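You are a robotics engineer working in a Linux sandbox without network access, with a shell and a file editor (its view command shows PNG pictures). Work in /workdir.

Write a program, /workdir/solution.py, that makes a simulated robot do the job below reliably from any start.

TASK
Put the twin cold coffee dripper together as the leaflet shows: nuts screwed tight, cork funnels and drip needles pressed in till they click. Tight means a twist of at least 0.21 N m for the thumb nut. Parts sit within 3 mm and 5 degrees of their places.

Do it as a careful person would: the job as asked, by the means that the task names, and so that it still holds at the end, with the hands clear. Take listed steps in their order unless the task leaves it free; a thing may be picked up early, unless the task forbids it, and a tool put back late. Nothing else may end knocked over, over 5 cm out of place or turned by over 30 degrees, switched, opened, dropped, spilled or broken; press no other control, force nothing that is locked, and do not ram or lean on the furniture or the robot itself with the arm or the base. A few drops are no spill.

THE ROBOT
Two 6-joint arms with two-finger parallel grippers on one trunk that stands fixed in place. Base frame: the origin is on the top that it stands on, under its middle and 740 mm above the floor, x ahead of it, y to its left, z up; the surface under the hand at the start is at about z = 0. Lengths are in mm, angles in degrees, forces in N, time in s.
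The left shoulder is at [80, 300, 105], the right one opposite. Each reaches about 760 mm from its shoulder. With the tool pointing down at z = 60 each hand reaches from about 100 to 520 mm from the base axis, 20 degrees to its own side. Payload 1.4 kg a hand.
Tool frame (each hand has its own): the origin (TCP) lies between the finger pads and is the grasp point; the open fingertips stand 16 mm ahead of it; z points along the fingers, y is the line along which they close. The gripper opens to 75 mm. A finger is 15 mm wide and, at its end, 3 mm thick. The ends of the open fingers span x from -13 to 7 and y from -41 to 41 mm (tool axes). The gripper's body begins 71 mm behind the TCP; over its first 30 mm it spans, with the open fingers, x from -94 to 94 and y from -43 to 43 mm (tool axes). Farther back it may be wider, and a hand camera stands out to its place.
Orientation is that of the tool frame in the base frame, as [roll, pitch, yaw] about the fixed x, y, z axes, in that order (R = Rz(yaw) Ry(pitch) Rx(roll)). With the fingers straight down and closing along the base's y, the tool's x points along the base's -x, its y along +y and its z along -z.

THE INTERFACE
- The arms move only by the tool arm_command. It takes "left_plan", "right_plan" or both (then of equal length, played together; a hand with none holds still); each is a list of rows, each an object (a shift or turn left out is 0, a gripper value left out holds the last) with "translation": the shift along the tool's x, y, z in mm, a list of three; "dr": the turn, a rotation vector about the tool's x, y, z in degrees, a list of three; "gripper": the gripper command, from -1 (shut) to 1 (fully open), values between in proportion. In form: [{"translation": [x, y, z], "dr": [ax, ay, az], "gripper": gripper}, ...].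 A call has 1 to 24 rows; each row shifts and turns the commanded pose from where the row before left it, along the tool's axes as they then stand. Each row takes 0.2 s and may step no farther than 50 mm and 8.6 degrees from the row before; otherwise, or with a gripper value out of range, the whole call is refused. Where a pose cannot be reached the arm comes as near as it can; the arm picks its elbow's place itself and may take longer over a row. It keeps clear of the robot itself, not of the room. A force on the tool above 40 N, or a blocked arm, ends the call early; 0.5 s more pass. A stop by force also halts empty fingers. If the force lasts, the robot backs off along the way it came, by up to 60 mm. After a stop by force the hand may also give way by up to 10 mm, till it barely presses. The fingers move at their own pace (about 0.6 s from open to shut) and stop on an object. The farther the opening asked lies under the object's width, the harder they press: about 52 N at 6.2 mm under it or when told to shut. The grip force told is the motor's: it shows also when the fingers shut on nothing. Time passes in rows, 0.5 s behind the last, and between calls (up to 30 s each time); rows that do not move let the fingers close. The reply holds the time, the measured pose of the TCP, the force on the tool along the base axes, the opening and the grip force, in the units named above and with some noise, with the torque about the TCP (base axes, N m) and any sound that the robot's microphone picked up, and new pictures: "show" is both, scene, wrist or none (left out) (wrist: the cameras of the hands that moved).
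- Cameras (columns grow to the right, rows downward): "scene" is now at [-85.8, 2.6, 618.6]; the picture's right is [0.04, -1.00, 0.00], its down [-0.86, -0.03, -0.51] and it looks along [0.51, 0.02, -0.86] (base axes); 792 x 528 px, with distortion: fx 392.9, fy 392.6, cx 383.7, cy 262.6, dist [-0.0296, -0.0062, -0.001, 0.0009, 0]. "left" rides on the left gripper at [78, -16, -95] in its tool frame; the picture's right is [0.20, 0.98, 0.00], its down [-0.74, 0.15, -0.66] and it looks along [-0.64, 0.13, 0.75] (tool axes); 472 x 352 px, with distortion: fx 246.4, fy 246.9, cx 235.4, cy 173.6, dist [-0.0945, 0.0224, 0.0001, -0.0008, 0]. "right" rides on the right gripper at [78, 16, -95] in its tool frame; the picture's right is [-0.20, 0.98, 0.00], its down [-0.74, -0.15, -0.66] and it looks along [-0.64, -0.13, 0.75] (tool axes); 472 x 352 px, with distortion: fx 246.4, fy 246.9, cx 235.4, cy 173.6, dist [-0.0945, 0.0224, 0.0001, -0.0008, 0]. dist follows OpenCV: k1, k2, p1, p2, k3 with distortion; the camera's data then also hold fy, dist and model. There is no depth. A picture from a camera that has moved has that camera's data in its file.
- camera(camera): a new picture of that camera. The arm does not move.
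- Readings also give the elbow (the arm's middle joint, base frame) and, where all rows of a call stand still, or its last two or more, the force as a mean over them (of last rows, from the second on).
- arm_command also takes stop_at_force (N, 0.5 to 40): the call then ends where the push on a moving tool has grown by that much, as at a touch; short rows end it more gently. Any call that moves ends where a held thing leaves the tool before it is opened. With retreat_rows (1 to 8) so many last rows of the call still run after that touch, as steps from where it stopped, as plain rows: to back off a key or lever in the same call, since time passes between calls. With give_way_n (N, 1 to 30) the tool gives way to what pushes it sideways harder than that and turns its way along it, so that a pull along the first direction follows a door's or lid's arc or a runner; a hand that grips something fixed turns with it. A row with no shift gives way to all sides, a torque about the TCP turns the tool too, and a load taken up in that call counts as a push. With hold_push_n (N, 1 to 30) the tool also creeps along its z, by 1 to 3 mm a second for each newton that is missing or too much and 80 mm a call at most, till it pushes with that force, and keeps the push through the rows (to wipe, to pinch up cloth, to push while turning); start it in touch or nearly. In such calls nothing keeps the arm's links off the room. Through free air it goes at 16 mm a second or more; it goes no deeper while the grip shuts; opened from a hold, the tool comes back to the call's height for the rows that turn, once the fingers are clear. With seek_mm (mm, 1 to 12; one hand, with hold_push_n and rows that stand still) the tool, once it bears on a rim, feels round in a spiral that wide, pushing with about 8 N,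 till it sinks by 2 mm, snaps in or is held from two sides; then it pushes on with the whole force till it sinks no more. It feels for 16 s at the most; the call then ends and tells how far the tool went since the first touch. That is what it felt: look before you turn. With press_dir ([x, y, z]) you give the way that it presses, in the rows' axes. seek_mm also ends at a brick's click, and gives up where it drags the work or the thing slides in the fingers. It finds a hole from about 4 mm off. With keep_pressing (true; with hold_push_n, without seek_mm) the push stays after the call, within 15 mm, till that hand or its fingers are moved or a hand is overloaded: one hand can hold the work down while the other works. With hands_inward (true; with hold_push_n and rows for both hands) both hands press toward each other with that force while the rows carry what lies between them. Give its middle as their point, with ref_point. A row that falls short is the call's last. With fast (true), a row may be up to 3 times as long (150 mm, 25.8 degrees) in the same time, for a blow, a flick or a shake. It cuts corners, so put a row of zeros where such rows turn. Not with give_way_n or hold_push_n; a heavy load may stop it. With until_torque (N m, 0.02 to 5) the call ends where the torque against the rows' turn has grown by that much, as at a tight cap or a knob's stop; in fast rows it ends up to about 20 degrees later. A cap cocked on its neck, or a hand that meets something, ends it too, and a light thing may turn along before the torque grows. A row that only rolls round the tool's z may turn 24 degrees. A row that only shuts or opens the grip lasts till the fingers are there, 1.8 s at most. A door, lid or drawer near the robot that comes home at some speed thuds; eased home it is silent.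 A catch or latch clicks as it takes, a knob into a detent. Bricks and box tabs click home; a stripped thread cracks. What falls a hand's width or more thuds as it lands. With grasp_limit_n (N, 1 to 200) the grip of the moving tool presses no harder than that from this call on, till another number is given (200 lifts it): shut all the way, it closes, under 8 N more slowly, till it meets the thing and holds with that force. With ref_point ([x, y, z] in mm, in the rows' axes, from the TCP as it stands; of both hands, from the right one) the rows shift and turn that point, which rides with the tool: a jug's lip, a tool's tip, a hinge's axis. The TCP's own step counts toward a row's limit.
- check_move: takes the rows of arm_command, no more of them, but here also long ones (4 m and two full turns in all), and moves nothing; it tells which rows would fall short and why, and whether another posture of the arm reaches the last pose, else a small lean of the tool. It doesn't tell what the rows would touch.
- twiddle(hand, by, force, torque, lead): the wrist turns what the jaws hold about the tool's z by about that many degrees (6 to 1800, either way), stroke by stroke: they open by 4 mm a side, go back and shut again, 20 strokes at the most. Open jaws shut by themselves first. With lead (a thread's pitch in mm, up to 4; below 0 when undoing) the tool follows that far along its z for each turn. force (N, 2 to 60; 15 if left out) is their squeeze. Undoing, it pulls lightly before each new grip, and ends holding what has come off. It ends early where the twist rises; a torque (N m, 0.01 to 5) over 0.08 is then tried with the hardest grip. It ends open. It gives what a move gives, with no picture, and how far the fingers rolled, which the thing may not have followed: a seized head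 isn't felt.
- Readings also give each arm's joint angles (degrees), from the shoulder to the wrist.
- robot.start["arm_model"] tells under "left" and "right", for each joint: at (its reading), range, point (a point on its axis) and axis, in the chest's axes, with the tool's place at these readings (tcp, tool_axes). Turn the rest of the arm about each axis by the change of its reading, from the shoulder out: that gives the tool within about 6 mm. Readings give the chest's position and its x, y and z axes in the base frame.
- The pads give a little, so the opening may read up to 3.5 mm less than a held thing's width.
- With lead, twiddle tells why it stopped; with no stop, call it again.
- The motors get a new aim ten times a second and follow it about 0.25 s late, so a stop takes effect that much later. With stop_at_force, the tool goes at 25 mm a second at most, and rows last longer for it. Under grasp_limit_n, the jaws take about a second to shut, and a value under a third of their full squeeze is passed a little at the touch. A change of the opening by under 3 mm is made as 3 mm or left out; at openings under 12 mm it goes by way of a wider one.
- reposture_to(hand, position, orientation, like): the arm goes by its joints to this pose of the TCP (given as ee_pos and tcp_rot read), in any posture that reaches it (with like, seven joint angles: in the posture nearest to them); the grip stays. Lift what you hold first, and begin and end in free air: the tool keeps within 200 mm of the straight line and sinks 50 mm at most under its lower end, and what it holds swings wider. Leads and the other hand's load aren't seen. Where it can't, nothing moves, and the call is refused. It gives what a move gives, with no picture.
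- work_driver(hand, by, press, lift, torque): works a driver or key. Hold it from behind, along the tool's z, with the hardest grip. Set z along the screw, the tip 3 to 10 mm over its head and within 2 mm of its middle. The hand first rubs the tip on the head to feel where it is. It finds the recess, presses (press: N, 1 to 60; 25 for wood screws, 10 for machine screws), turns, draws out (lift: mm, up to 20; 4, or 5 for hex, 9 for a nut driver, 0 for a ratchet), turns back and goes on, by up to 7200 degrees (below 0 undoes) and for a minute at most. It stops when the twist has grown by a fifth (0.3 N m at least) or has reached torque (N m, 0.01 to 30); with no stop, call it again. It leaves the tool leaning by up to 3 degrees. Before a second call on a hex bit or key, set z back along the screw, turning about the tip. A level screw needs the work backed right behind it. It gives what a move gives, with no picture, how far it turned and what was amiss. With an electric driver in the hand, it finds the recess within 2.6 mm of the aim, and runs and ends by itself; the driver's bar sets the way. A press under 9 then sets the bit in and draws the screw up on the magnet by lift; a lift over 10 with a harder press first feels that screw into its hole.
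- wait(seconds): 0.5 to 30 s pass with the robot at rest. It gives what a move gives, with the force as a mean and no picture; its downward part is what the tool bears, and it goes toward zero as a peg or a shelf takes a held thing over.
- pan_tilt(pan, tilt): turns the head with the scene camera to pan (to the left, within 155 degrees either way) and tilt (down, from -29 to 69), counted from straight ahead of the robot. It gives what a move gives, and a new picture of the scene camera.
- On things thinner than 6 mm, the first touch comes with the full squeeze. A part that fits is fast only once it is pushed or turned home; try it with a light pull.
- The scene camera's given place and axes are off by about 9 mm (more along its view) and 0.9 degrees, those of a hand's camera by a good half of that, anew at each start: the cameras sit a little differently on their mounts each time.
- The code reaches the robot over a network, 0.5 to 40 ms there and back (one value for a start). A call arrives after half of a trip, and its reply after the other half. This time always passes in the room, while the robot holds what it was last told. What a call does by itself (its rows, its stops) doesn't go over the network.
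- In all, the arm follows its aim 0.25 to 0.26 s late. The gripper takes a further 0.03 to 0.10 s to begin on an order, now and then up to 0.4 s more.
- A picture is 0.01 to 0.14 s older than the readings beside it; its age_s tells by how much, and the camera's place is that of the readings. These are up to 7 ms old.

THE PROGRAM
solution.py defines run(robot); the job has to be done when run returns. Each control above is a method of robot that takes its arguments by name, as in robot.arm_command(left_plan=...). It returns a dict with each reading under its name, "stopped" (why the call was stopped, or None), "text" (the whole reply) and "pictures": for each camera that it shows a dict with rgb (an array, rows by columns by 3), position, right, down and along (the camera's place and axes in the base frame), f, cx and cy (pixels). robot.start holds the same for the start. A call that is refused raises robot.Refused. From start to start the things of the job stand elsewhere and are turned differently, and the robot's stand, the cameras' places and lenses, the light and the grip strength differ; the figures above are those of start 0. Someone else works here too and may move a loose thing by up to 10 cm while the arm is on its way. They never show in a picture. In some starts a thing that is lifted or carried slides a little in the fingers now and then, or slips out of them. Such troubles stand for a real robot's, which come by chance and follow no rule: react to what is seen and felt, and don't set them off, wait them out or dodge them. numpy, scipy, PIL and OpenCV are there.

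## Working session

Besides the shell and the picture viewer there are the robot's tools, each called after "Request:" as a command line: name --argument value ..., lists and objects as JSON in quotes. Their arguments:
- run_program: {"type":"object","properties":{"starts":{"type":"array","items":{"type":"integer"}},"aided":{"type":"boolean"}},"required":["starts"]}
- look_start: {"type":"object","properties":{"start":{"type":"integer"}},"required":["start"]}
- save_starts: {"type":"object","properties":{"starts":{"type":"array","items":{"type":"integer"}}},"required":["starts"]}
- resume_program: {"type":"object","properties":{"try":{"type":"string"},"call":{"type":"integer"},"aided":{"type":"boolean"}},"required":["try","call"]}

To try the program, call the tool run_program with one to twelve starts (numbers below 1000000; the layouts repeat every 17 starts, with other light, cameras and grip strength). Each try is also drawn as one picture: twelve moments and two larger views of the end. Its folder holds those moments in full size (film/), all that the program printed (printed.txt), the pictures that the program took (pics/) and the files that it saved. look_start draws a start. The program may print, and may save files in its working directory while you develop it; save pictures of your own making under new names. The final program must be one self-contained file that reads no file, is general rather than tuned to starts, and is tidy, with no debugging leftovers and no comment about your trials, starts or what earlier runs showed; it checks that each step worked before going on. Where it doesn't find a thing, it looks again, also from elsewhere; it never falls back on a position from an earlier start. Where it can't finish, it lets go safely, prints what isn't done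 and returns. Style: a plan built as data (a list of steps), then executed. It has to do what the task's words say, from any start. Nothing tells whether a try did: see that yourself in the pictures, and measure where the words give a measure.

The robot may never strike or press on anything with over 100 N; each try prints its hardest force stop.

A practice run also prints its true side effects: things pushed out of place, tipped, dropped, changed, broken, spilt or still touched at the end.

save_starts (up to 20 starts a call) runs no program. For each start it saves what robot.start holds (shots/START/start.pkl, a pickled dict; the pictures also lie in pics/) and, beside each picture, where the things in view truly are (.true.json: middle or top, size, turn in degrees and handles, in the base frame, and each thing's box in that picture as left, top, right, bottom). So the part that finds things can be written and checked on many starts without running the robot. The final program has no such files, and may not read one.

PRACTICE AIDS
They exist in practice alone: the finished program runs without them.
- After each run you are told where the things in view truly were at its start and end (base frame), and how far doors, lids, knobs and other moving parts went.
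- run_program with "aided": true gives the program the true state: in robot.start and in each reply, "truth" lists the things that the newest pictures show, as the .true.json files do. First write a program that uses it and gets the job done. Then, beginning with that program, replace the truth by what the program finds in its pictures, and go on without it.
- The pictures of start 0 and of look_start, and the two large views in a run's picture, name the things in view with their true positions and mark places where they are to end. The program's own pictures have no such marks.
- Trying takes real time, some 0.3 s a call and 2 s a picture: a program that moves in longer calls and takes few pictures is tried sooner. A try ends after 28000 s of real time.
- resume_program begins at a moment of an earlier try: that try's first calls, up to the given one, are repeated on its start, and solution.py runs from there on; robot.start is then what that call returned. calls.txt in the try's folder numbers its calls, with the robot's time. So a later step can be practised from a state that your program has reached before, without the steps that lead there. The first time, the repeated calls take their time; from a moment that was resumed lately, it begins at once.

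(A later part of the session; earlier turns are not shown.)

```bash
cd /workdir; cat src/d_*.py
```

```text
# ---------------------------------------------------------------------------
# The arms
# ---------------------------------------------------------------------------
class Trouble(Exception):
    """A step did not go as planned."""


class DeadEnd(Trouble):
    """A step cannot be done, and trying it again would not help."""


FULL_OPENING = 75.0
JOINT_LEVER = np.radians([450, 450, 400, 260, 200, 100])  # mm that the hand moves for a degree
JOINT_FLEX = np.array([0, 0.06, 0.04, 0.7, 0.7, 0])  # degrees per N m that the motors do not see
TRAVEL_POSTURE = np.array([0.0, -30.0, 90.0, 78.0, 0.0, 0.0])

# The left hand's camera and fingers in its tool frame; the right hand is their mirror image.
CAMERA_MOUNT = shift(77.85, -16.15, -95.2)
CAMERA_MOUNT[:3, :3] = Rotation.from_matrix([[0.2028, -0.7388, -0.6426], [0.9792, 0.1535, 0.1326], [0, -0.6561, 0.7546]]).as_matrix()
FINGER_HULL = np.array([[5.5, 0, 16.5], [5.5, 3, 16.5], [5.7, 7.7, -12], [6, 25, -52], [6, 25, -74], [-60, 25, -64],
                        [-60, 3, -46], [-8.5, 3, 12.5], [-8.5, 0, 12.5], [-60, 0, -46], [-60, 0, -64], [6, 0, -64]])
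FINGER_OUTLINES = {
    -1: [[(5.4, -2.8, 16.15), (5.7, -7.65, -11.8), (5.85, -25.2, -54.2), (6.1, -25, -62.1), (-59.7, -24.8, -62.4)],
         [(5.4, -2.8, 16.15), (3.8, -0.3, 17.5), (-9.3, 0.3, 10.6), (-60, -3.1, -46.2)]],
    1: [[(4.5, 0.3, 15.85), (5.2, 3, 16.2), (5.5, 7.7, -11.5), (4.9, 23.8, -48.5), (3.5, 25.4, -73.85)],
        [(4.5, 0.3, 15.85), (-6.7, -0.4, 13.7), (-52.1, 2, -37.55)],
        [(6.7, -34.7, -64.4), (7.15, -22.8, -64.4)], [(-2.2, -35.5, -64.3), (-20, -35.3, -63.9)]],
}
LINK_BALLS = {
    1: [(0, 0, z, 46) for z in (0, 40, 80, 125, 170, 215, 264)],
    2: [(-40, 0, 40, 44)] + [(-60, 0, z, 36) for z in (85, 125, 165, 205)],
    3: [(0, 0, 0, 42), (0, 0, 40, 42)],
    5: [(0, 0, 0, 42), (0, 0, 40, 40)],
}
HAND_BALLS = [(x, y, -82, 21) for x in (-76, -44, -12) for y in (-26, 0, 26)]


def polyline(corners, spacing):
    return np.vstack([segment(a, b, spacing) for a, b in zip(corners, corners[1:])])


@dataclass(eq=False)
class Fingers:
    """The outline of a hand's own fingers, as a thing that edges can be fitted to."""
    lines: np.ndarray
    pose: np.ndarray
    foot = np.zeros(3)

    def edges(self, eye, spacing):
        return apply(self.pose, self.lines[:, :3]), self.lines[:, 3:] @ self.pose[:3, :3].T


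class Arm:
    """One arm: where its hand truly is, given what the motors read, and how to move it."""

    # Joint offsets, shift and tilt of the arm's foot, joint flex beyond the usual, shift of the hand.
    ERROR_SPREAD = np.array([0.5, 0.5, 0.5, 4, 4, 4, 8, 8, 5, 0.4, 0.4, 0.4, 0.04, 0.04, 0.3, 0.3, 3, 3, 3])

    def __init__(self, robot, name):
        self.robot, self.name, self.side = robot, name, SIDES[name]
        self.mount = np.diag([1.0, self.side, 1.0, 1.0]) @ CAMERA_MOUNT @ np.diag([self.side, 1.0, 1.0, 1.0])
        self.errors = np.zeros(len(self.ERROR_SPREAD))
        self.load = None
        self.grip = None  # pose of the load in the tool frame
        self.bias = np.zeros(6)  # by how much the aim has to lead for the joints to arrive
        self.clicked = False
        self.shunned = []  # postures at which something went wrong
        self.read(robot.start)
        self.aim = self.joints

    # -- where the hand is --------------------------------------------------

    def read(self, reply):
        tool = shift(*reply[f"{self.name}_ee_pos"])
        tool[:3, :3] = Rotation.from_euler("xyz", reply[f"{self.name}_tcp_rot"], degrees=True).as_matrix()
        self.joints = inverse_kinematics(tool, self.side, slack=np.inf)
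        self.opening = reply[f"{self.name}_grip_width"]
        self.twist = reply[f"{self.name}_moment"][Z]
        self.reply = reply
        self.clicked |= "snap" in str(reply.get("heard"))
        if self.load:
            self.load.pose = self.tool() @ self.grip
        return reply

    def footing(self):
        return nudge(self.errors[6:12], np.array([LINKS[0][0, 3], self.side * ARM_SPACING, 0]))

    def camera(self, joints):
        return self.tool(joints) @ self.mount

    def misreading(self, joints):
        """By how much the joints truly stand beyond their readings."""
        return self.errors[:6] + (JOINT_FLEX + np.r_[0, self.errors[12:16], 0]) * weight_torques(joints)

    def links(self, joints):
        footing = self.footing()
        links = [footing @ pose for pose in link_poses(joints + self.misreading(joints), self.side)]
        return links[:6] + [links[6] @ shift(*self.errors[16:])]

    def tool(self, joints=None):
        return self.links(self.joints if joints is None else joints)[-1]

    def joints_for(self, tool):
        joints = inverse_kinematics(inv(self.footing()) @ tool @ shift(*-self.errors[16:]), self.side)
        return joints - self.misreading(joints - self.misreading(joints))

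    def leaning_out(self, tools, angles, pivot):
        """Tool poses turned about a point of the tool, so that the fingers point further away from the arm's foot."""
        wrist = (tools @ inv(WRIST_TO_TCP))[..., :3, 3]
        outward = turn(Z, np.degrees(np.arctan2(wrist[..., 1] - self.side * ARM_SPACING, wrist[..., 0] - LINKS[0][0, 3])))
        about = tools @ shift(*pivot)
        about[..., :3, :3] = (outward @ turn(Y, -angles) @ inv(outward) @ about)[..., :3, :3]
        return about @ inv(shift(*pivot))

    def eased(self, tools, most, pivot):
        """Tool poses leaning out by as much as keeps the wrist off its stop."""
        excess = np.nan_to_num(self.joints_for(tools)[..., 3]) - (JOINT_RANGE[3, 1] - 3)
        return self.leaning_out(tools, np.clip(excess, 0, most), pivot)

    def jacobian(self, joints, point):
        """For a degree of each joint, the shift (mm) of a point of the tool and the tool's turn (degrees)."""
        *links, tool = self.links(joints)
        axes = np.stack([link[..., :3, axis] for link, axis in zip(links, JOINT_AXES)], -2)
        levers = np.stack([(tool @ shift(*point) - link)[..., :3, 3] for link in links], -2)
        return np.concatenate([np.radians(np.cross(axes, levers)), axes], -1)

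    def give(self, joints, point):
        """By how much the joints' aim has to lead for a point of the tool to press down with one newton."""
        return -np.degrees(self.jacobian(joints, point)[..., 2]) * (1 / JOINT_STIFFNESS + JOINT_FLEX / 1000)

    def finger_points(self, corners, sign, opening):
        return (np.asarray(corners, float) + [0, sign * opening / 2, 0]) * [1, self.side, 1]

    def body_balls(self):
        """Balls (x, y, z, radius) that cover the whole arm as it stands."""
        links, hand = self.links(self.joints), self.hand_balls(self.opening)
        parts = [(links[link], np.array(balls, float)) for link, balls in LINK_BALLS.items()] + [(links[6], hand[hand[:, 3] > 0])]
        parts.append((links[6], np.array([(x, y, z, 30) for x, z in ((-5, -8), (-20, -45)) for y in (-35, 35)], float)))
        parts.append((links[0], np.array([(0, 0, 25, 44), (8, 0, 65, 48)], float)))
        return np.vstack([np.c_[apply(pose, balls[:, :3]), balls[:, 3]] for pose, balls in parts])

    def hand_balls(self, opening):
        """Balls (x, y, z, radius) in the tool frame that cover the gripper and its camera."""
        outline = np.vstack([FINGER_HULL, polyline([*FINGER_HULL, FINGER_HULL[0]], 7)[:, :3]])
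        fingers = np.vstack([self.finger_points(outline * [1, sign, 1], sign, opening) for sign in (1, -1)])
        stalk = np.linspace(self.mount[:3, 3], [0, 0, -110], 5)
        return np.vstack([np.c_[fingers, np.zeros(len(fingers))], HAND_BALLS, np.c_[stalk, [16, 9, 9, 9, 9]]])

    # -- pictures -------------------------------------------------------------

    def view(self, reply=None):
        """The hand camera's picture, from the given reply or newly taken, with the fingers masked."""
        reply = reply or self.robot.camera(camera=self.name)
        view = View(reply["pictures"][self.name], self)
        view.pose = self.mount
        for sign in (1, -1):
            view.mask_hull(self.finger_points(FINGER_HULL * [1, sign, 1], sign, self.opening), 2)
        view.mask_hull(np.array([(x, y, z) for x in (-70, 7) for y in (-60, 60) for z in (-70, -74)], float), 3)
        view.screen = (shift(x=-8) @ self.mount)[X]
        view.reading, view.pose = self.joints, self.camera(self.joints)
        return view

    def find_camera_mount(self, reply):
        """Fit the camera's place on the hand to the outline of the open fingers; tells whether that worked."""
        lines = np.vstack([polyline(self.finger_points(corners, sign, self.opening), 2.0)
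                           for sign, outlines in FINGER_OUTLINES.items() for corners in outlines])
        view, fingers = View(reply["pictures"][self.name]), Fingers(lines, np.eye(4))
        view.pose = self.mount
        align([view], [fingers], [], self.mount, [5, 5, 5, 0.4, 0.4, 0.4], (4, 3, 2, 2, 1.5, 1.5), search=True)
        found = view.agreement(fingers, [])[0] > 0.75
        if found:
            self.mount = inv(fingers.pose) @ self.mount
        return found

    # -- moving ---------------------------------------------------------------

    def follow(self, waypoints, opening=None, rest=1, pace=1.0, **options):
        """Send the joints' aim through the waypoints. Returns the last reply."""
        aims = [self.aim]
        for waypoint in within_range(waypoints):
            start, count = aims[-1], 1
            while not fits_rows(link_poses(np.linspace(start, waypoint, count + 1), self.side)[-1], pace):
                count += 1 + count // 8
            aims += list(np.linspace(start, waypoint, count + 1)[1:])
        return self.send(aims[1:] + [aims[-1]] * rest, {} if opening is None else {0: opening}, **options)

    def send(self, aims, openings, show="none", **options):
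        """Send one row for each aim of the joints; openings maps the number of a row to the opening asked from there on."""
        aims = within_range(aims)
        poses = link_poses(np.array([self.aim, *aims]), self.side)[-1]
        steps = inv(poses[:-1]) @ poses[1:]
        rows = [{"translation": step[:3, 3].tolist(), "dr": spin.tolist()} for step, spin in zip(steps, rotation_vector(steps))]
        for number, opening in openings.items():
            rows[number]["gripper"] = float(np.clip(2 * opening / FULL_OPENING - 1, -1, 1))
        for first in range(0, len(rows), 24):
            last = min(first + 24, len(rows))
            reply = self.command(rows[first:last], show=show if last == len(rows) else "none", **options)
            self.aim = aims[last - 1]
        return reply

    def command(self, rows, **options):
        try:
            reply = self.read(self.robot.arm_command(**{f"{self.name}_plan": rows}, **options))
        except self.robot.Refused as refusal:
            raise Trouble(f"the {self.name} arm refused to move: {refusal}") from refusal
        if "out of reach" in reply["text"]:
            self.shunned.append(self.joints)
            raise Trouble(f"the {self.name} arm fell short")
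        if reply["stopped"]:
            raise Trouble(f"the {self.name} arm was {reply['stopped']}")
        return reply

    def resync(self, joints=None):
        """Give the arm an absolute aim, which rows alone cannot."""
        joints = self.joints if joints is None else joints
        pose = link_poses(joints, self.side)[-1]
        angles = Rotation.from_matrix(pose[:3, :3]).as_euler("xyz", degrees=True)
        try:
            self.read(self.robot.reposture_to(hand=self.name, position=pose[:3, 3].tolist(), orientation=angles.tolist(),
                                              like=self.reply[f"{self.name}_joint angles"]))
            self.aim = joints
        except self.robot.Refused:
            self.aim = self.joints

    def glide(self, tools, rest=0, **options):
        """Move through nearby tool poses, one row each."""
        joints = self.joints_for(np.array(tools))
        if joint_margin(joints).min() < -3:
            raise Trouble(f"the {self.name} arm does not reach there")
        return self.follow(joints + self.bias, rest=rest, **options)

    def learn_bias(self, tool, gain):
        self.bias = np.clip(self.bias + gain * (self.joints_for(tool) - self.joints), -3, 3)

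    def settle(self, tool, tolerance=1.5):
        """Creep up on a tool pose in free air."""
        for _ in range(3):
            error = self.tool()[:3, 3] - tool[:3, 3]
            if norm(error / [1, 1, 1.5]) < tolerance:
                return
            self.learn_bias(tool, 0.8)
            self.glide([tool])


class Head:
    """The scene camera on its mast."""

    ERROR_SPREAD = np.array([6, 6, 8, 0.5, 0.5, 0.5])  # shift and tilt of the camera on its mount

    def __init__(self, robot, arms):
        self.robot, self.arms = robot, arms
        self.errors = np.zeros(6)

    def camera(self, told):
        return told @ nudge(self.errors)

    def view(self, reply):
        view = View(reply["pictures"]["scene"], self)
        view.pose = self.camera(view.reading)
        for arm in self.arms:
            view.mask_balls(arm.body_balls() + [0, 0, 0, 8])
        return view

    def look(self, pan, tilt=55.0):
        return self.view(self.robot.pan_tilt(pan=float(np.clip(pan, -80, 80)), tilt=tilt))


def within_range(joints):
    return np.clip(joints, JOINT_RANGE[:, 0] + 0.3, JOINT_RANGE[:, 1] - 0.3)


def fits_rows(poses, pace):
    steps = inv(poses[:-1]) @ poses[1:]
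    return norm(steps[:, :3, 3], axis=1).max() <= 45 * pace and norm(rotation_vector(steps), axis=1).max() <= 8 * pace


# ---------------------------------------------------------------------------
# Keeping clear of things
# ---------------------------------------------------------------------------
ROBOT_BODY = [Thing("mast", standing(-40, 0), Shape([Round(52, 0, 700)]))] + [
    Thing("arm foot", standing(60, side * ARM_SPACING), Shape([Round(50, 0, 130), Block(36, 100, 0, 6)])) for side in (1, -1)]
KEEP_OUT = [Thing("mast", standing(-20, 0), Shape([Round(60, 0, 700)]))] + [  # the body as the robot guards it
    Thing("arm foot", standing(66, side * ARM_SPACING), Shape([Round(56, 0, 110), Block(40, 115, 0, 55)])) for side in (1, -1)]
PARKED = {side: np.array([135.0 * side, 20.0, 55.0, 75.0, 0.0, 0.0]) for side in (1, -1)}
PARKED_ARMS = {side: Thing("upper arm", link_poses(PARKED[side], side)[1], Shape([Round(48, 0, 290)])) for side in (1, -1)}
SELF_GAP = 12.0  # the robot refuses to come nearer than this to its own upper arm
CLOSE_BONUS = 8.0
THINGS, BODY, CLUTTER, HAND_HEIGHT, LOAD_HEIGHT = range(5)  # the gaps that a Clearance tells
TRAVEL_ROOM = np.array([28.0, 22.0, 28.0, 112.0, 112.0])  # high enough to pass over any loose part


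def gaps(points, radii, obstacles):
    """For each of a stack of point sets, the smallest gap to the obstacles, up to 60 mm."""
    gap = np.full(len(points), 60.0)
    for thing in obstacles:
        near = thing.near(points, 60 + radii)
        if near.any():
            distance = np.full(near.shape, np.inf)
            distance[near] = thing.distance(points[near])
            gap = np.minimum(gap, (distance - radii).min(1))
    return gap


class Clearance:
    """Tells how far an arm in given postures, with what it carries, stays from everything else.

    The hand is meant to come close to the things in `close`, so its gaps to those count for more.
    The cargo, given as points in the tool frame, is not checked against its mates.
    """

    def __init__(self, arm, obstacles, clutter, opening, cargo=None, close=(), mates=()):
        self.arm, self.clutter, self.close, self.mates = arm, [clutter], list(close), mates
        self.obstacles = [thing for thing in obstacles if thing not in close]
        self.hand, self.cargo = arm.hand_balls(opening), cargo

    def __call__(self, joints):
        flat = np.reshape(joints, (-1, 6))
        usable = joint_margin(flat) > -1
        found = np.full((len(flat), len(TRAVEL_ROOM)), -999.0)
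        if usable.any():
            found[usable] = self.smallest_gaps(self.arm.links(flat[usable]))
        for posture in self.arm.shunned:
            found[:, BODY] = np.fmin(found[:, BODY], travel(flat, posture) / 2 - 15)
        return found.reshape(np.shape(joints)[:-1] + found.shape[1:])

    def smallest_gaps(self, links):
        def carried(*parts):
            points = [balls[:, :3] @ links[link][:, :3, :3].transpose(0, 2, 1) + links[link][:, None, :3, 3] for link, balls in parts]
            return np.concatenate(points, 1), np.concatenate([balls[:, 3] for link, balls in parts])

        def lowest(points, radii):
            return (points[..., 2] - radii).min(1)

        limbs = [(link, np.array(balls, float)) for link, balls in LINK_BALLS.items()]
        held = [] if self.cargo is None else [(6, np.c_[self.cargo, np.zeros(len(self.cargo))])]
        arm, hand, front = carried((1, limbs[0][1][2:]), *limbs[1:]), carried((6, self.hand)), carried((6, self.hand), *held)
        things = [gaps(*hand, self.obstacles), gaps(*hand, self.close) + CLOSE_BONUS, gaps(*arm, self.obstacles + self.close)]
        if held:
            things.append(gaps(*carried(*held), [thing for thing in self.obstacles + self.close if thing not in self.mates]))
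        along, offset = links[1][:, None, :3, 2], front[0] - links[1][:, None, :3, 3]
        beside = offset - along * np.clip((offset * along).sum(-1, keepdims=True), 0, LINKS[2][2, 3])
        body = KEEP_OUT + [PARKED_ARMS[-self.arm.side]]
        own = [(norm(beside, axis=-1) - front[1]).min(1) - LINK_BALLS[1][0][3] - SELF_GAP,
               gaps(*front, body), gaps(*carried(*limbs[1:]), body), gaps(*arm, KEEP_OUT[:1])]
        return np.c_[np.min(things, 0), np.min(own, 0), np.minimum(gaps(*front, self.clutter), gaps(*arm, self.clutter)),
                     np.minimum(lowest(*hand), lowest(*carried(*limbs[1:]))), lowest(*front)]


def travel(a, b):
    return norm((np.asarray(a) - b) * JOINT_LEVER, axis=-1)


def find_route(start, goal, clearance, room=TRAVEL_ROOM):
    """Waypoints from one posture to another that keep room around the arm, less near both ends."""
    start_gaps, goal_gaps = clearance(np.array([start, goal])) - 1.5

    def roomy(path):
        near_ends = np.minimum(start_gaps + 0.12 * travel(path, start)[:, None], goal_gaps + 0.12 * travel(path, goal)[:, None])
        return (clearance(path) >= np.minimum(room, near_ends)).all()

    def free(a, b):
        path = np.linspace(a, b, int(travel(a, b) / 14) + 3)
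        return all(roomy(path[k::3]) for k in range(3))

    if free(start, goal):
        return [goal]
    random = np.random.default_rng(0)
    raised = [np.r_[end[0], TRAVEL_POSTURE[1:]] for end in (start, goal)]
    vias = [end + share * (high - end) for share in (0.25, 0.5, 1.0) for end, high in zip((start, goal), raised)]
    vias[4:4] = [(start + goal) / 2 + share * ((raised[0] + raised[1]) - (start + goal)) / 2 for share in (0.3, 0.6)]
    trees = [[[start]], [[goal]]]
    for attempt in range(250):
        if attempt < len(vias):
            via = vias[attempt]
        else:
            ends = random.permutation([start, goal, *raised])
            via = ends[0] + random.uniform(0, 0.7) * (ends[1] - ends[0]) + random.normal(0, [12, 10, 10, 12, 10, 15])
        if not roomy(via[None]):
            continue
        branches = []
        for tree in trees:
            nearest = sorted(tree, key=lambda branch: travel(branch[-1], via) + 40 * len(branch))[:3]
            branch = next((branch for branch in nearest if free(branch[-1], via)), None)
            if branch:
                tree.append(branch + [via])
                branches.append(branch)
        if len(branches) == 2:
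            return (branches[0] + [via] + branches[1][::-1])[1:]
    if room[THINGS] > 15:
        return find_route(start, goal, clearance, room - 9)
    raise Trouble("there is no free way for the arm")
```

```bash
cd /workdir; cat src/f_*.py src/g_*.py
```

```text
# ---------------------------------------------------------------------------
# What stands where
# ---------------------------------------------------------------------------
# Things that lie ready in a fixed arrangement: the height at which each stands, and what it holds.
FIXTURES = {
    "base": (0, []),
    "shelf": (12, []),
    "leg rack": (0, [("leg", shift(0, side * 50, 4)) for side in (1, -1)]),
    "needle rack": (0, [("needle", shift(0, side * 28, 8)) for side in (1, -1)]),
}
LOOSE_KINDS = ("tank", "cork", "filter", "lid", "flask", "cup", "nut")
SURE = {"cup": 0.46, "flask": 0.28, "tank": 0.42}  # credit from which a find counts, where it is less than usual
VIEW_WOBBLE = [0.6, 0.6, 0.6, 0.12, 0.12, 0.12]  # how far one view may be from what its carrier tells


def sure(kind):
    return SURE.get(kind, 0.58)


def vacant(places, things, gap):
    """Which places on the table are at least so far from the things."""
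    free = np.ones(len(places), bool)
    for thing in things:
        free &= thing.distance(places * [1, 1, 0] + UP * (thing.foot[2] + 0.6 * thing.shape.height)) > gap
    return free


def fit_together(views, things, carriers, reaches, move_things=True):
    """Fit the errors of the cameras' carriers, and the places of the things, to all the views at once."""
    poses = [thing.pose for thing in things]
    freedoms = [[15, 15] + [2] * (not thing.shape.round) for thing in things] if move_things else []
    spreads = [carrier.ERROR_SPREAD for carrier in carriers] + [VIEW_WOBBLE] * len(views) + freedoms
    ends = np.cumsum([len(spread) for spread in spreads])
    last = [None] * len(spreads)

    def assign(values):
        parts = np.split(values, ends[:-1])
        changed = [not np.array_equal(part, old) for part, old in zip(parts, last)]
        last[:] = parts
        for carrier, errors in zip(carriers, parts):
            carrier.errors = errors
        for k, view in enumerate(views, len(carriers)):
            if changed[k] or any(changed[:len(carriers)]):
                view.pose = view.carrier.camera(view.reading) @ nudge(parts[k])
        for k, (thing, pose, _) in enumerate(zip(things, poses, freedoms), len(carriers) + len(views)):
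            if changed[k]:
                thing.pose = pose @ standing(*parts[k][:2], 0, *parts[k][2:])

    start = np.zeros(ends[-1])
    start[:ends[len(carriers) - 1]] = np.concatenate([carrier.errors for carrier in carriers])
    pairs = [(view, thing) for view in views for thing in things if len(view.visible_edges(thing, things)[0]) > 10]
    if pairs:
        adjust(pairs, things, assign, np.concatenate(spreads), reaches, start)


def overall_agreement(view, things, others):
    """The share of all the things' edges that a view bears out."""
    shares, counts = np.transpose([view.agreement(thing, others) for thing in things])
    return shares @ counts / max(counts.sum(), 150)


def locate_camera(view, things, target, spread):
    """Correct the pose of a view by the things that it shows, which lie around a target."""
    poses = [thing.pose for thing in things]
    frame = shift(*target - view.eye) @ view.pose
    step = align([view], things, things, frame, spread, (5, 4, 3, 2), search=True)
    for thing, pose in zip(things, poses):
        thing.pose = pose
    view.pose = inv(frame @ nudge(step) @ inv(frame)) @ view.pose


def calibrate(arm, views):
    """Set an arm's errors so that they explain where its camera was found to be."""
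    def misfit(errors):
        arm.errors = errors
        offs = [difference(view.pose, arm.camera(view.reading), view.eye + 300 * view.pose[:3, 2]) for view in views]
        return np.r_[(np.array(offs) / [2, 2, 2, 0.5, 0.5, 0.5]).ravel(), errors / arm.ERROR_SPREAD]

    arm.errors = least_squares(misfit, arm.errors, max_nfev=8).x


def bare_table(view, things):
    """Which pixels show nothing but the table, and which tell nothing because something known is in front."""
    light, red, blue = cv2.split(cv2.GaussianBlur(view.colours(things), (0, 0), 1.5))
    odd = (np.abs(red) > 0.04) | (np.abs(blue) > 0.05) | (blue - red > 0.04) | (light < -0.7) | (light > 0.4)
    odd |= norm(cv2.GaussianBlur(view.grain, (0, 0), 1.0), axis=2) > 0.5
    known = copy(view)
    known.masked = view.masked.copy()
    for thing in things + ROBOT_BODY[1:]:
        known.mask_hull(apply(thing.pose, thing.shape.surface), 7)
    covered = known.masked > 0
    wide = cv2.morphologyEx(np.uint8(~odd | covered), cv2.MORPH_OPEN, cv2.getStructuringElement(cv2.MORPH_ELLIPSE, (15, 15)))
    return (cv2.dilate(wide * ~covered, np.ones((5, 5))) > 0) & ~covered, covered


class Clutter:
    """Whatever else stands on the table: columns on the places that are not bare, as high as they could be."""

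    CELL, CORNER, COUNT = 10.0, np.array([0.0, -900.0, 0.0]), (86, 181, 46)
    TALLEST = 190.0  # in the working area; behind it the leaflets rise higher, leaning back
    BACK, SLOPE = 510.0, 2.2

    def __init__(self, views, things):
        points = self.CORNER + self.CELL * np.moveaxis(np.indices(self.COUNT), 0, -1)
        clear, seen = np.zeros((2, *self.COUNT), bool)
        for view in views:
            bare, covered = bare_table(view, things)
            pixels, shown = view.spots(points)
            clear |= shown & (sample(np.float32(bare), pixels) > 0.5)
            seen |= shown & (sample(np.float32(covered), pixels) < 0.5)
        x, height = points[:, :1, :1, 0], points[..., 2]
        taken = ndimage.binary_opening(seen[..., 0] & ~clear[..., 0] & (x[..., 0] > 50), np.ones((3, 3)))
        taken |= ndimage.binary_closing(taken, np.ones((1, 14))) & ~clear[..., 0] & (x[..., 0] > self.BACK)
        possible = taken[..., None] & ~clear & (height <= np.where(x > self.BACK, self.SLOPE * (x - self.BACK), self.TALLEST))
        solid = np.cumsum(possible[..., ::-1], -1)[..., ::-1] > 0
        self.field = self.CELL * (ndimage.distance_transform_edt(~solid) - ndimage.distance_transform_edt(solid))

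    def near(self, points, reach):
        return points[..., 0] > 0

    def distance(self, points):
        index = np.moveaxis((points - self.CORNER) / self.CELL, -1, 0)
        return ndimage.map_coordinates(self.field, index, order=1, mode="nearest") - self.CELL / 2


class World:
    """The things on the table, as far as they have been seen."""

    def __init__(self):
        self.things = []
        self.hints = []  # (credit, thing) for places that deserve a closer look
        self.lost_at = None  # where the last thing went missing
        self.overviews = []  # scene views from before anything was touched
        self.first_seen = []  # the things as they stood when they were found
        self.clutter = None
        self.fitted = {}  # by kind and place

    def of_kind(self, kind):
        return [thing for thing in self.things if thing.kind == kind]

    @property
    def base(self):
        return self.of_kind("base")[0]

    def seat(self, kind, place):
        return self.base.pose @ shift(0, place, SEATS[kind].height)

    def missing(self):
        return [kind for kind in LOOSE_KINDS if len(self.of_kind(kind)) < 2]

    def near_base(self, places, reach=500):
        return np.abs(apply(inv(self.base.pose), places)[..., 1]) < reach

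    def add(self, thing):
        self.things.append(thing)
        self.first_seen.append(thing if thing.kind in FIXTURES else copy(thing))

    def lose(self, thing):
        DEV("lost", thing.kind, thing.foot)
        self.things.remove(thing)
        self.hints.append((2.0, thing))
        self.lost_at = thing.foot

    def map_clutter(self):
        self.first_seen = [copy(thing) for thing in self.first_seen]
        self.clutter = Clutter(self.overviews, self.first_seen)

    def find_fixtures(self, view):
        """Add the fixtures that a scene view shows; tells whether all are known now."""
        colours = view.colours(self.things)
        for kind, (z, contents) in FIXTURES.items():
            if self.of_kind(kind):
                continue
            if kind == "base":
                yaws, wanted = np.arange(-45, 46, 3.0), on_table
            else:
                yaws = yaw_of(self.base.pose) + np.arange(-24, 25, 3.0)
                wanted = lambda places: self.near_base(places) & vacant(places, self.things, 15)
            finds = find(view, colours, kind, [standing(0, 0, z, yaw) for yaw in yaws], wanted, self.things, most=3)
            DEV("fixture", kind, [(score, thing.foot) for score, thing in finds])
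            if not finds or finds[0][0] < 0.5:
                return False
            fixture = finds[0][1]
            for thing in [fixture] + [Thing(name, fixture.pose @ place) for name, place in contents]:
                self.add(thing)
            fit_together([view], self.things, [view.carrier], (3, 2, 1.5))
        return True

    def find_missing(self, view, strictness=1.0):
        """Add the loose things that a view shows and that are not known yet."""
        colours = view.colours(self.things) if self.missing() else None
        for kind in self.missing():
            wanted = lambda places: self.near_base(places) & vacant(places, self.things + ROBOT_BODY, 12)
            for score, thing in find(view, colours, kind, [np.eye(4)], wanted, self.things):
                if not vacant(thing.foot[None], self.things, 12)[0]:
                    continue
                if score > strictness * sure(kind) and kind in self.missing():
                    DEV("found", kind, thing.foot, score)
                    self.add(thing)
                elif score > 0.65 * sure(kind):
                    self.hints.append((score / sure(kind), thing))

    def review(self, view, things):
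        """Bring the places of things up to date with a view, and lose those that are gone; tells whether all were as known."""
        colours, as_known = view.colours(self.things), True
        for thing in things:
            trial = copy(thing)
            others = [other for other in self.things if other is not thing]
            if view.unhidden(apply(thing.pose, LOOKS[thing.kind].probes), others).mean() < 0.7:
                continue
            credit = refit(view.suited_to(thing.kind), likeness(colours, thing.kind), trial, others, spread=5)
            DEV("review", thing.kind, thing.foot, trial.foot - thing.foot, credit)
            if credit is not None and credit > 0.6 * sure(thing.kind):
                as_known &= norm(trial.foot - thing.foot) < 8
                thing.pose = trial.pose
            elif credit is not None and credit < 0.4 * sure(thing.kind) and thing.kind in LOOSE_KINDS:
                as_known = False
                self.lose(thing)
        return as_known

    def next_look(self, kinds, views, tried):
        """Where to look for missing things: at the best hint, or where the views show least of the table."""
        self.hints = [(credit, thing) for credit, thing in self.hints if vacant(thing.foot[None], self.things, 12)[0]]
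        wanted = [hint for hint in self.hints if hint[1].kind in kinds]
        if wanted:
            place = max(wanted, key=lambda hint: hint[0])[1].foot
            self.hints = [hint for hint in self.hints if norm(hint[1].foot - place) > 40]
            return place
        places = np.array([(x, y, 10) for x in range(30, 700, 20) for y in range(-780, 781, 20)], float)
        places = places[self.near_base(places, 420) & vacant(places, self.things + ROBOT_BODY, 20)]
        looks = sum(view.unhidden(places, self.things) * min(1, 450 / norm(view.eye - places, axis=1).min()) for view in views)
        looks = looks + sum(norm(places - place, axis=1) < 70 for place in tried)
        need = np.exp(-3.0 * looks) * np.where(self.clutter.distance(places) > -25, 1, 0.02)
        if self.lost_at is not None:
            need *= 1 + 40 * np.exp(-(norm((places - self.lost_at)[:, :2], axis=1) / 120) ** 4)
        return places[(np.exp(-norm(places[:, None] - places, axis=2) / 60) @ need).argmax()]


# ---------------------------------------------------------------------------
# Choosing the arm, and the way it holds a part
# ---------------------------------------------------------------------------
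ANY_TURN = tuple(range(-180, 180, 10))
HALF_TURN = (0, 180)


@dataclass(frozen=True)
class Hold:
    """How the fingers take a kind of part."""
    height: float  # of the pads on the part
    depth: float  # of that place beyond the TCP
    width: float
    opening: float  # before and after the grip
    lift: float  # how far the part comes straight up from where it lay
    leans: tuple  # of the fingers, the best first
    turns: tuple = ANY_TURN  # about the upright, that leave the part the same
    heading: float = 0.0
    cant: float = 0.0  # by how much the part may hang askew above its place
    aside: float = -1.5  # of that place along the tool's x

    @property
    def pads(self):
        return np.array([self.aside, 0.0, self.depth])

    def grasp(self, lean):
        """The tool's pose in the part's frame."""
        return tool_pose((0, 0, self.height), self.heading, lean) @ shift(*-self.pads)


HOLDS = {
    "flask": Hold(60, 4, 53.5, 75, 30, (15, 22, 8, 30, 38, 45, 52)),
    "cork": Hold(12, 10, 54.5, 75, 25, (10, 4, 16, 22, 28, 34, 39)),
    "leg": Hold(102, 4, 15.5, 40, 22, (30, 24, 36, 18, 42, 48), HALF_TURN),
    "shelf": Hold(5, 10, 57.5, 75, 25, (25, 30, 20, 15, 10, 35), HALF_TURN, heading=90, cant=8),
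    "nut": Hold(11, 10, 26.5, 46, 25, (22, 16, 28, 10, 34, 39)),
    "cup": Hold(56, 4, 53.5, 75, 30, (28, 22, 35, 16, 42, 50)),
    "filter": Hold(54, 9, 11, 34, 25, (35, 28, 42, 22, 50, 56)),
    "tank": Hold(62, 4, 55.5, 75, 25, (35, 42, 28, 50, 56)),
    "needle": Hold(81, 9, 11, 34, 30, (50, 46, 54, 58, 62, 66)),
    "lid": Hold(13, 10, 54.5, 75, 25, (42, 39, 45, 36)),
    "cork's top": Hold(17, 16.5, 26, 26, 18, (10, 4, 16, 22, 28), aside=4.5),  # the fingertips stand on it
}
STAGING_LEANS = (10, 0, 20, -10, 30, -20, 38, -30, 46, 54)  # for moving a part to a handier place first


def raised(pose, height):
    return shift(z=height) @ pose


@dataclass(frozen=True)
class Berth:
    """A pose at which a part is taken or left, and what surrounds it there."""
    kind: str
    pose: np.ndarray
    lift: float  # how far the way up from there is straight
    obstacles: list
    clutter: Clutter
    close: list = ()  # things that the fingers are meant to come close to
    mates: list = None  # things that the part may touch as it is put there; None where it is only taken
    force: float = 0.0  # with which it is pressed home

    def way_up(self, arm, grasps):
        """Postures that lead up from here: straight up by the lift, then back along the fingers to a height for travelling."""
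        hold = HOLDS[self.kind]
        heights = np.linspace(0, self.lift, int(self.lift / 9) + 2)
        straight = [arm.eased(raised(self.pose @ grasps, height), hold.cant * (height > 0), hold.pads) for height in heights]
        end = np.full(grasps.shape[:-2] + (6,), np.nan)
        for extra in (0, 10, -10, 20, -20, 30):
            high = arm.leaning_out(straight[-1], extra, hold.pads)
            back = np.maximum(TRAVEL_ROOM[LOAD_HEIGHT] + hold.height - high[..., 2, 3], 25) / np.maximum(-high[..., 2, 2], 0.5)
            high[..., :3, 3] -= back[..., None] * high[..., :3, 2]
            joints = arm.joints_for(high)
            end = np.where((np.isnan(end[..., 0]) & (joint_margin(joints) > 3))[..., None], joints, end)
        postures = arm.joints_for(np.array(straight))
        return np.stack([*postures, *np.linspace(postures[-1], end, SLANT_STEPS + 1)[1:]], -2)

    def merits(self, arm, grasps):
        """How good each of some grasps, which differ by a turn about the upright, is; far below zero where it will not do."""
        ways = self.way_up(arm, grasps)
        pressing = ways[:, 0] + self.force * arm.give(ways[:, 0], HOLDS[self.kind].pads)
        margin = np.minimum(joint_margin(ways).min(1), joint_margin(pressing))
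        merits, usable = np.full(len(ways), -999.0), margin > 2
        if usable.any():
            cargo = None if self.mates is None else apply(inv(grasps[0]), SHAPES[self.kind].surface)
            samples = ways[usable][:, [0, -SLANT_STEPS - 1, -4, -1]]
            clearance = Clearance(arm, self.obstacles, self.clutter, HOLDS[self.kind].opening, cargo, self.close, self.mates or ())
            things, body, room, height, _ = clearance(samples).min(1).T
            gap = np.minimum(things, height + CLOSE_BONUS)
            awkward = np.abs(samples[:, 0, 4:]) @ [0.04, 0.03]
            merits[usable] = (np.minimum(margin[usable], 8) + np.minimum(gap, 14) + 0.5 * np.minimum(body - 20, 0) + 0.3 * np.minimum(room, 25)
                              + 0.3 * np.minimum(room, 0) - awkward - 500 * ((gap < 4) | (body < -7) | (room < -50)))
        return merits

    def best(self, arm, grasp):
        """The best way for an arm to turn a grasp about the upright: its merit, and the turned grasp."""
        grasps = turn(Z, np.array(HOLDS[self.kind].turns, float)) @ grasp
        merits = self.merits(arm, grasps)
        return merits.max(), grasps[merits.argmax()]


@dataclass(frozen=True)
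class Carry:
    """One way to take a part so that it can be brought to another berth."""
    merit: float
    source: Berth
    arm: Arm
    grasp: np.ndarray


SLANT_STEPS = 5
FULL_MERIT, NO_MERIT = 29.5, -100.0  # of a berth that leaves nothing to be desired, and of one that will not do


def best_carry(sources, target, arms, leans=None):
    """The best way to bring one of the parts to the target, preferring the first arm; None where there is none."""
    hold = HOLDS[target.kind]
    leans = leans or hold.leans
    options = sorted((0.25 * abs(lean - leans[0]) + 3 * rank, rank, lean) for rank in range(len(arms)) for lean in leans)
    best = Carry(NO_MERIT, None, None, None)
    for cost, rank, lean in options:
        if 2 * FULL_MERIT - cost < best.merit + 2:
            break
        place_merit, _ = target.best(arms[rank], hold.grasp(lean))
        for source in sources if place_merit + FULL_MERIT - cost > best.merit + 2 else ():
            pick_merit, grasp = source.best(arms[rank], hold.grasp(lean))
            if pick_merit + place_merit - cost > best.merit:
                best = Carry(pick_merit + place_merit - cost, source, arms[rank], grasp)
    return best if best.arm else None
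```

```bash
cd /workdir; cat src/h_*.py src/i_*.py src/z_*.py dev/harness.py
```

```text
# ---------------------------------------------------------------------------
# The plan
# ---------------------------------------------------------------------------
@dataclass(frozen=True)
class Seat:
    """Where a kind of part goes, with heights counted from the table or, for the way in, from the seat."""
    places: tuple  # distances to the left of the base's middle
    height: float
    rims: tuple  # where the part meets the rims that it has to pass
    holder: str  # the part that it moves with
    play: float  # by how much it may stand off there
    beside: tuple = ()  # kinds of parts that the fingers come close to
    shove: float = 3.0  # N that may help it past a rim
    lead: float = 0.0  # by how much the hand's camera sees the place too near
    stop: float = 0.0  # where the fingers let go
    rest: float = 0.0  # where it then stays till it is fastened
    fastening: str = None  # the action that fastens it
    handle: str = None  # how it is held for that, if not as it is carried


STATIONS, POSTS = (STATION, -STATION), (POST, -POST)
STUD_HEIGHT = 130.0  # of the middle of a leg's stud over its foot
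SEATS = {
    "flask": Seat(STATIONS, 19, (5,), "base", 0.8, shove=4, lead=0.7),
    "cork": Seat(STATIONS, 83.5, (7.5,), "flask", 0.3, ("flask",), stop=6, rest=6.5, fastening="press", handle="cork's top"),
    "leg": Seat(POSTS, 8, (16,), "shelf", 0.6, shove=6, lead=1.8),
    "shelf": Seat((0.0,), 126, (26,), "base", 2.0, ("leg",), shove=4, lead=-1.0),
    "nut": Seat(POSTS, 136, (16,), "leg", 0.2, ("shelf", "leg"), stop=6, rest=6, fastening="tighten"),
    "cup": Seat(STATIONS, 118, (18,), "shelf", 0.6, ("nut", "shelf")),
    "filter": Seat(STATIONS, 140, (46,), "cup", 0.6, ("shelf", "cup"), lead=1.0),
    "tank": Seat(STATIONS, 179, (24, 7), "cup", 0.8, ("shelf", "filter", "cup")),
    "needle": Seat(STATIONS, 212, (62, 16), "tank", 0.3, ("cup", "tank"), shove=0, lead=0.5, rest=1, fastening="press"),
    "lid": Seat(STATIONS, 267, (34, 7.5), "tank", 0.4, ("needle", "tank"), stop=5),
}


@dataclass(frozen=True)
class Step:
    action: str  # a method of Job
    kind: str
    place: float

    @property
    def key(self):
        return self.kind, self.place

    def __str__(self):
        side = "left " if self.place > 0 else "right " if self.place < 0 else ""
        return f"{self.action} the {side}{self.kind}"


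def build_plan():
    """The steps in the order of the leaflet."""
    return [Step(action, kind, place) for kind, seat in SEATS.items() for place in seat.places for action in ("fit", seat.fastening) if action]


class Sighting:
    """The dripper as a hand's camera sees it, with each part standing off its holder as the picture tells."""

    ARM_SPREAD = np.array([2.5, 2.5, 2, 0.35, 0.35, 0.35])

    def __init__(self, world, view, step):
        self.world, self.key = world, step.key
        self.frame = shift(*world.seat(*self.key)[:3, 3])
        self.copies = {thing: copy(thing) for thing in world.things}
        self.parts = {key: thing for key, thing in world.fitted.items() if key[1] * step.place >= 0}
        self.fixtures = [thing for thing in world.things if thing.kind in ("base", "leg rack", "needle rack")]
        self.keys = list({*self.parts, self.key})
        plays = [SEATS[key[0]].play * (1 if key in self.parts else 0.3) for key in self.keys]
        shown, scene = [self.copies[thing] for thing in self.fixtures + list(self.parts.values())], list(self.copies.values())
        start = align([view], shown, scene, self.frame, self.ARM_SPREAD, (4,), search=True)
        spread = np.r_[self.ARM_SPREAD, np.outer(plays, [1, 1, 0.15]).ravel()]
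        pairs = [(view.suited_to(thing.kind), thing) for thing in shown]
        adjust(pairs, scene, self.assign, spread, (5, 4, 3, 2, 1.5), np.r_[start, np.zeros(3 * len(plays))])
        DEV("locate", difference(self.common, np.eye(4), self.frame[:3, 3]), overall_agreement(view, shown, scene), {key: offset[:2] for key, offset in self.offsets.items() if norm(offset) > 0.4})
        DEV("view", "seat", view, shown, scene)

    def assign(self, values):
        self.common = self.frame @ nudge(values[:6]) @ inv(self.frame)
        self.offsets = dict(zip(self.keys, values[6:].reshape(-1, 3)))
        for thing in self.fixtures:
            self.copies[thing].pose = self.common @ thing.pose
        for key, thing in self.parts.items():
            motion = self.motion(*key)
            if thing.kind == "leg":  # its foot stays in the slot
                stud = thing.foot + STUD_HEIGHT * UP
                motion = nudge(np.r_[0, 0, 0, np.degrees(np.cross(UP, apply(motion, stud) - stud) / STUD_HEIGHT)], thing.foot)
            self.copies[thing].pose = self.common @ motion @ thing.pose

    def motion(self, kind, place):
        """How a part stands off from where it belongs on the base."""
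        key = kind, place * (kind != "shelf")
        if key not in self.offsets:
            return np.eye(4)
        seat, (x, y, yaw) = self.world.seat(*key), self.offsets[key]
        return self.motion(SEATS[kind].holder, place) @ seat @ standing(x, y, 0, yaw) @ inv(seat)

    def seat(self):
        return self.common @ self.motion(*self.key) @ self.world.seat(*self.key)


# ---------------------------------------------------------------------------
# Getting about, and looking around
# ---------------------------------------------------------------------------
class Workplace:
    """The robot at its table. One arm works at a time; the other is parked behind its shoulder."""

    def __init__(self, robot):
        self.robot, self.world = robot, World()
        self.arms = [Arm(robot, name) for name in SIDES]
        self.head = Head(robot, self.arms)

    @property
    def arm(self):
        return self.arms[0]

    def use(self, arm):
        if arm is not self.arm:
            self.park()
            self.arms.reverse()

    def park(self):
        self.go(PARKED[self.arm.side], rest=0)

    def clearance(self, arm, opening=FULL_OPENING):
        cargo = apply(arm.grip, arm.load.shape.surface) if arm.load else None
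        obstacles = [thing for thing in self.world.things if thing is not arm.load]
        return Clearance(arm, obstacles, self.world.clutter, arm.opening if arm.load else max(opening, arm.opening), cargo)

    def go(self, posture, opening=None, **options):
        """Take the arm to a posture by a free way, halting briefly at each corner."""
        route = find_route(self.arm.aim, posture, self.clearance(self.arm, opening or 0))
        DEV("route", len(route), posture)
        self.arm.bias = np.zeros(6)
        return self.arm.follow(np.repeat(route, 2, 0)[:-1], opening, **options)

    def go_and_look(self, posture, opening=None):
        return self.arm.view(self.go(posture, opening, rest=2, show="wrist"))

    def viewpoint(self, arm, target, distance, unlike=()):
        """The best posture from which a hand's camera sees a place, and its merit; unlike some postures, if they are given."""
        grids = np.meshgrid(np.arange(0, 360, 20.0), [35.0, 50.0, 65.0, 80.0], np.arange(0, 360, 30.0))
        azimuth, elevation, roll = (grid.ravel() for grid in grids)
        clearance = self.clearance(arm)
        for further in (0, 50, 100):
            cameras = shift(*target) @ turn(Z, azimuth) @ turn(Y, 90 + elevation) @ shift(z=-distance - further) @ turn(Z, roll) @ turn(X, -15)
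            joints = arm.joints_for(cameras @ inv(arm.mount))
            merits = 0.5 * elevation - 0.03 * travel(joints, arm.aim) - 0.2 * further
            if len(unlike):
                merits += 0.6 * np.min([np.minimum(norm((joints - other)[:, 3:], axis=1), 70) for other in unlike], 0)
            usable = np.flatnonzero(joint_margin(joints) > 4)
            for k in usable[np.argsort(-merits[usable])]:
                hidden = any(thing.hides(target[None], cameras[k, :3, 3])[0] for thing in self.world.things + ROBOT_BODY
                             if thing.distance(target) > 0)
                if not hidden and (clearance(joints[k]) > TRAVEL_ROOM + 15).all():
                    return merits[k], joints[k]
        return NO_MERIT, None

    def look_at(self, target, distance, unlike=()):
        """A picture of a place from the hand that is better placed for it; None where neither can get one."""
        options = [(*self.viewpoint(arm, target, distance, unlike), arm) for arm in self.arms]
        merit, posture, arm = max(options, key=lambda option: option[0])
        if posture is not None:
            self.use(arm)
            return self.go_and_look(posture, FULL_OPENING)

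    def survey(self):
        """Find out where things are, and where the hands and cameras truly are."""
        world = self.world
        for arm in self.arms:
            mounted = arm.find_camera_mount(self.robot.start)
            arm.resync()
            arm.follow([np.r_[arm.aim[0], TRAVEL_POSTURE[1:]], np.r_[90 * arm.side, TRAVEL_POSTURE[1:]], PARKED[arm.side]], FULL_OPENING)
            if not mounted:
                arm.find_camera_mount(self.robot.camera(camera=arm.name))
        pan, tilt = self.robot.start["head pan, tilt"]
        views = [self.head.look(pan + aside, tilt) for aside in (0, -35, 35)]
        overview = next((view for view in views if world.find_fixtures(view)), None)
        if overview is None:
            raise Trouble("the base, the shelf and the racks are not all to be seen")
        world.find_missing(overview)
        fit_together([overview], world.things, [self.head], (3, 2, 1.5))
        for view in views:
            if view is not overview:
                view.pose = self.head.camera(view.reading)
                locate_camera(view, world.things, world.base.foot, [2, 2, 2, 0.3, 0.3, 0.3])
                world.find_missing(view)
        world.overviews = views
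        world.map_clutter()
        DEV("view", "overview", overview, world.things, world.things)
        close_ups = []
        for arm in sorted(self.arms, key=lambda arm: arm.side * world.base.foot[1]):
            self.use(arm)
            close_ups += self.calibration_views()
        fit_together([overview] + close_ups, world.things, [self.head, *self.arms], (4, 3, 2, 2, 1.5, 1.5))
        for view in views:
            if view is not overview:
                locate_camera(view, world.things, world.base.foot, [2, 2, 2, 0.3, 0.3, 0.3])
        for view in close_ups:
            DEV("view", "calibration", view, world.things, world.things)
            world.find_missing(view)
        self.search(LOOSE_KINDS, views + close_ups)
        world.map_clutter()
        DEV("world", self)

    def calibration_views(self):
        """Calibrate the arm at work on three views of the base from different sides."""
        arm, things, target = self.arm, self.world.things, self.world.base.foot + 20 * UP
        views, tried = [], []
        for distance in (340, 300, 260, 320, 280, 340):
            _, posture = self.viewpoint(arm, target, distance, tried)
            if posture is None:
                continue
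            tried.append(posture)
            view = self.go_and_look(posture)
            locate_camera(view, things, target, [9, 9, 6, 1.5, 1.5, 1.5] if views else [26, 26, 14, 4, 4, 4])
            DEV("calibration", arm.name, overall_agreement(view, things, things))
            if overall_agreement(view, things, things) > 0.3:
                views.append(view)
                calibrate(arm, views)
            if len(views) == 3:
                return views
        raise Trouble(f"the {arm.name} hand's camera does not make out the base")

    def search(self, kinds, views=()):
        """Look around with the hands' cameras for the missing things of some kinds."""
        views, tried = list(views), []
        for _ in range(16):
            missing = [kind for kind in self.world.missing() if kind in kinds]
            if not missing:
                return
            tried.append(self.world.next_look(missing, views, tried) * [1, 1, 0] + 15 * UP)
            DEV("search", missing, tried[-1])
            view = self.look_at(tried[-1], 230, [view.reading for view in views[-2:] if view.carrier in self.arms])
            if view:
                self.world.find_missing(view)
                DEV("view", "search", view, self.world.things, self.world.things)
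                views.append(view)


def run(robot):
    job, plan = Job(robot), build_plan()
    try:
        job.survey()
        while plan:
            job.attempt(plan[0])
            plan.pop(0)
    except Trouble as trouble:
        print(f"Stopped, because {trouble}. Not done: {', '.join(map(str, plan))}.")
    if job.world.clutter:
        job.withdraw()
import pickle,time,sys,os,traceback
np.set_printoptions(precision=2,suppress=True,linewidth=250)
NAMES={'coffee flask':'flask','cork funnel':'cork','dripper leg':'leg','dripper shelf':'shelf','thumb nut':'nut','grounds cup':'cup','mesh filter':'filter','water tank':'tank','drip needle':'needle','tank lid':'lid'}
class Log:
    def __init__(s,r,n=0): s.r=r; s.start=r.start; s.Refused=r.Refused; s.f=open('log.txt','w'); s.n=n; s.k=0; s.t0=time.time(); s.truth=[]; s.clock=0; s.y0=0
    def __getattr__(s,n):
        def f(**k):
            t=time.time()
            try: o=getattr(s.r,n)(**k)
            except s.r.Refused as e: s.say('  REFUSED',n,e);raise
            s.n+=1;s.clock=o.get('clock',s.clock)
            if o.get('pictures'): s.truth=o.get('truth',[])
            h='left' if 'left_plan' in k or k.get('hand')=='left' or k.get('camera')=='left' else 'right'
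            extra={a:b for a,b in o.items() if not a.startswith(('left_','right_','chest','head','text','truth','pictures','clock','left joints','right joints')) and b is not None}
            s.say(f"  #{s.n} {n} {h} t={o.get('clock')} real={time.time()-t:.1f} rows={len(k.get(h+'_plan',[]))} F={o.get(h+'_contact_force')} w={o.get(h+'_grip_width')} {extra or ''}")
            return o
        return f
    def say(s,*a): print(*[round(x,2) if isinstance(x,float) else x for x in a],file=s.f,flush=True)
def draw(view,things,others=None,S=2,col=(0,255,0),img=None):
    if img is None: img=cv2.resize(view.rgb,None,fx=S,fy=S,interpolation=cv2.INTER_CUBIC)
    for t in things:
        P,_=view.visible_edges(t,things if others is None else others,5)
        for u in view.project(P): cv2.circle(img,tuple(np.round(((u+.5)*S-.5)*8).astype(int)),7,col,-1,cv2.LINE_AA,3)
    return img
class Pk(pickle.Pickler):
    def persistent_id(s,o):
        if o is LOG: return ('log',)
        if isinstance(o,type) and globals().get(o.__name__) is o and o.__module__==Thing.__module__: return ('cls',o.__name__)
        if isinstance(o,Shape):
            for k,v in SHAPES.items():
                if v is o: return ('shape',k)
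        if isinstance(o,View): return ('none',)
class Upk(pickle.Unpickler):
    def persistent_load(s,p): return LOG if p[0]=='log' else globals()[p[1]] if p[0]=='cls' else SHAPES[p[1]] if p[0]=='shape' else None
def DEV(tag,*a):
    if tag=='view':
        name,view,things,others=a;LOG.k+=1;f=f'v{LOG.k:03d}_{name}.jpg';cv2.imwrite(f,np.ascontiguousarray(draw(view,things,others)[...,::-1]),[1,88]);LOG.say('   pic',f)
    elif tag=='truth':
        arm,th=a;c=[t for t in LOG.truth if NAMES.get(t['name'])==th.kind];mid=apply(th.pose,[0,0,th.shape.height/2])
        if c:
            t=min(c,key=lambda t:norm(np.array(t['centre'])-mid));LOG.say('   truth',th.kind,t['centre'],t['foot_top_z'],'tilt',t['tilt'],'yaw',t['yaw'],'| believed-true',mid[:2]-t['centre'][:2],round(th.foot[2]-t['foot_top_z'][0],1),'tilt',round(tilt_of(th.pose),1))
    elif tag=='world':
        LOG.y0=a[0].world.base.foot[1]
        for t in a[0].world.things: LOG.say('   thing',t.kind,t.foot,round(yaw_of(t.pose),1))
        for x in a[0].arms: LOG.say('   errors',x.name,x.errors)
    elif tag=='step':
        job,step=a;f=f'state_{LOG.n}.pkl';c=job.world.clutter;c.field=c.field.astype(np.float16);Pk(open(f,'wb')).dump((job,step));c.field=c.field.astype(float)
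        LOG.say('STEP',str(step),f,'sim',LOG.clock,'real',round(time.time()-LOG.t0))
    else: LOG.say(tag,*a)
_run=run
def run(robot):
    global LOG
    conf=eval(open('/workdir/dev/conf.txt').read());LOG=Log(robot)
    try:
        if conf.get('resume'):
            LOG.n=int(conf['resume'].split('_')[-1][:-4]);job,step=Upk(open('/workdir/runs/'+conf['resume'],'rb')).load();job.world.clutter.field=job.world.clutter.field.astype(float)
            plan=build_plan();plan=plan[plan.index(step):][:conf.get('steps',99)]
            if conf.get('exp'): exec(open('/workdir/dev/'+conf['exp']).read(),dict(globals(),job=job,step=step))
            else:
                for st in plan: job.attempt(st)
                job.withdraw()
        else:
            if conf.get('steps'):
                full=build_plan();globals()['build_plan']=lambda:full[:conf['steps']]
            _run(LOG)
    except Exception: LOG.say('CRASH',traceback.format_exc());print('CRASH',traceback.format_exc()[-300:])
    if not conf.get('resume'): LOG.pan_tilt(pan=float(np.degrees(np.arctan2(LOG.y0,450))),tilt=48.)
    LOG.say('FINAL',[(NAMES.get(t['name'],t['name']),t['centre'],t['tilt']) for t in LOG.truth])
    LOG.say('END sim',LOG.clock,'real',round(time.time()-LOG.t0),'cpu',round(time.process_time()))
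```

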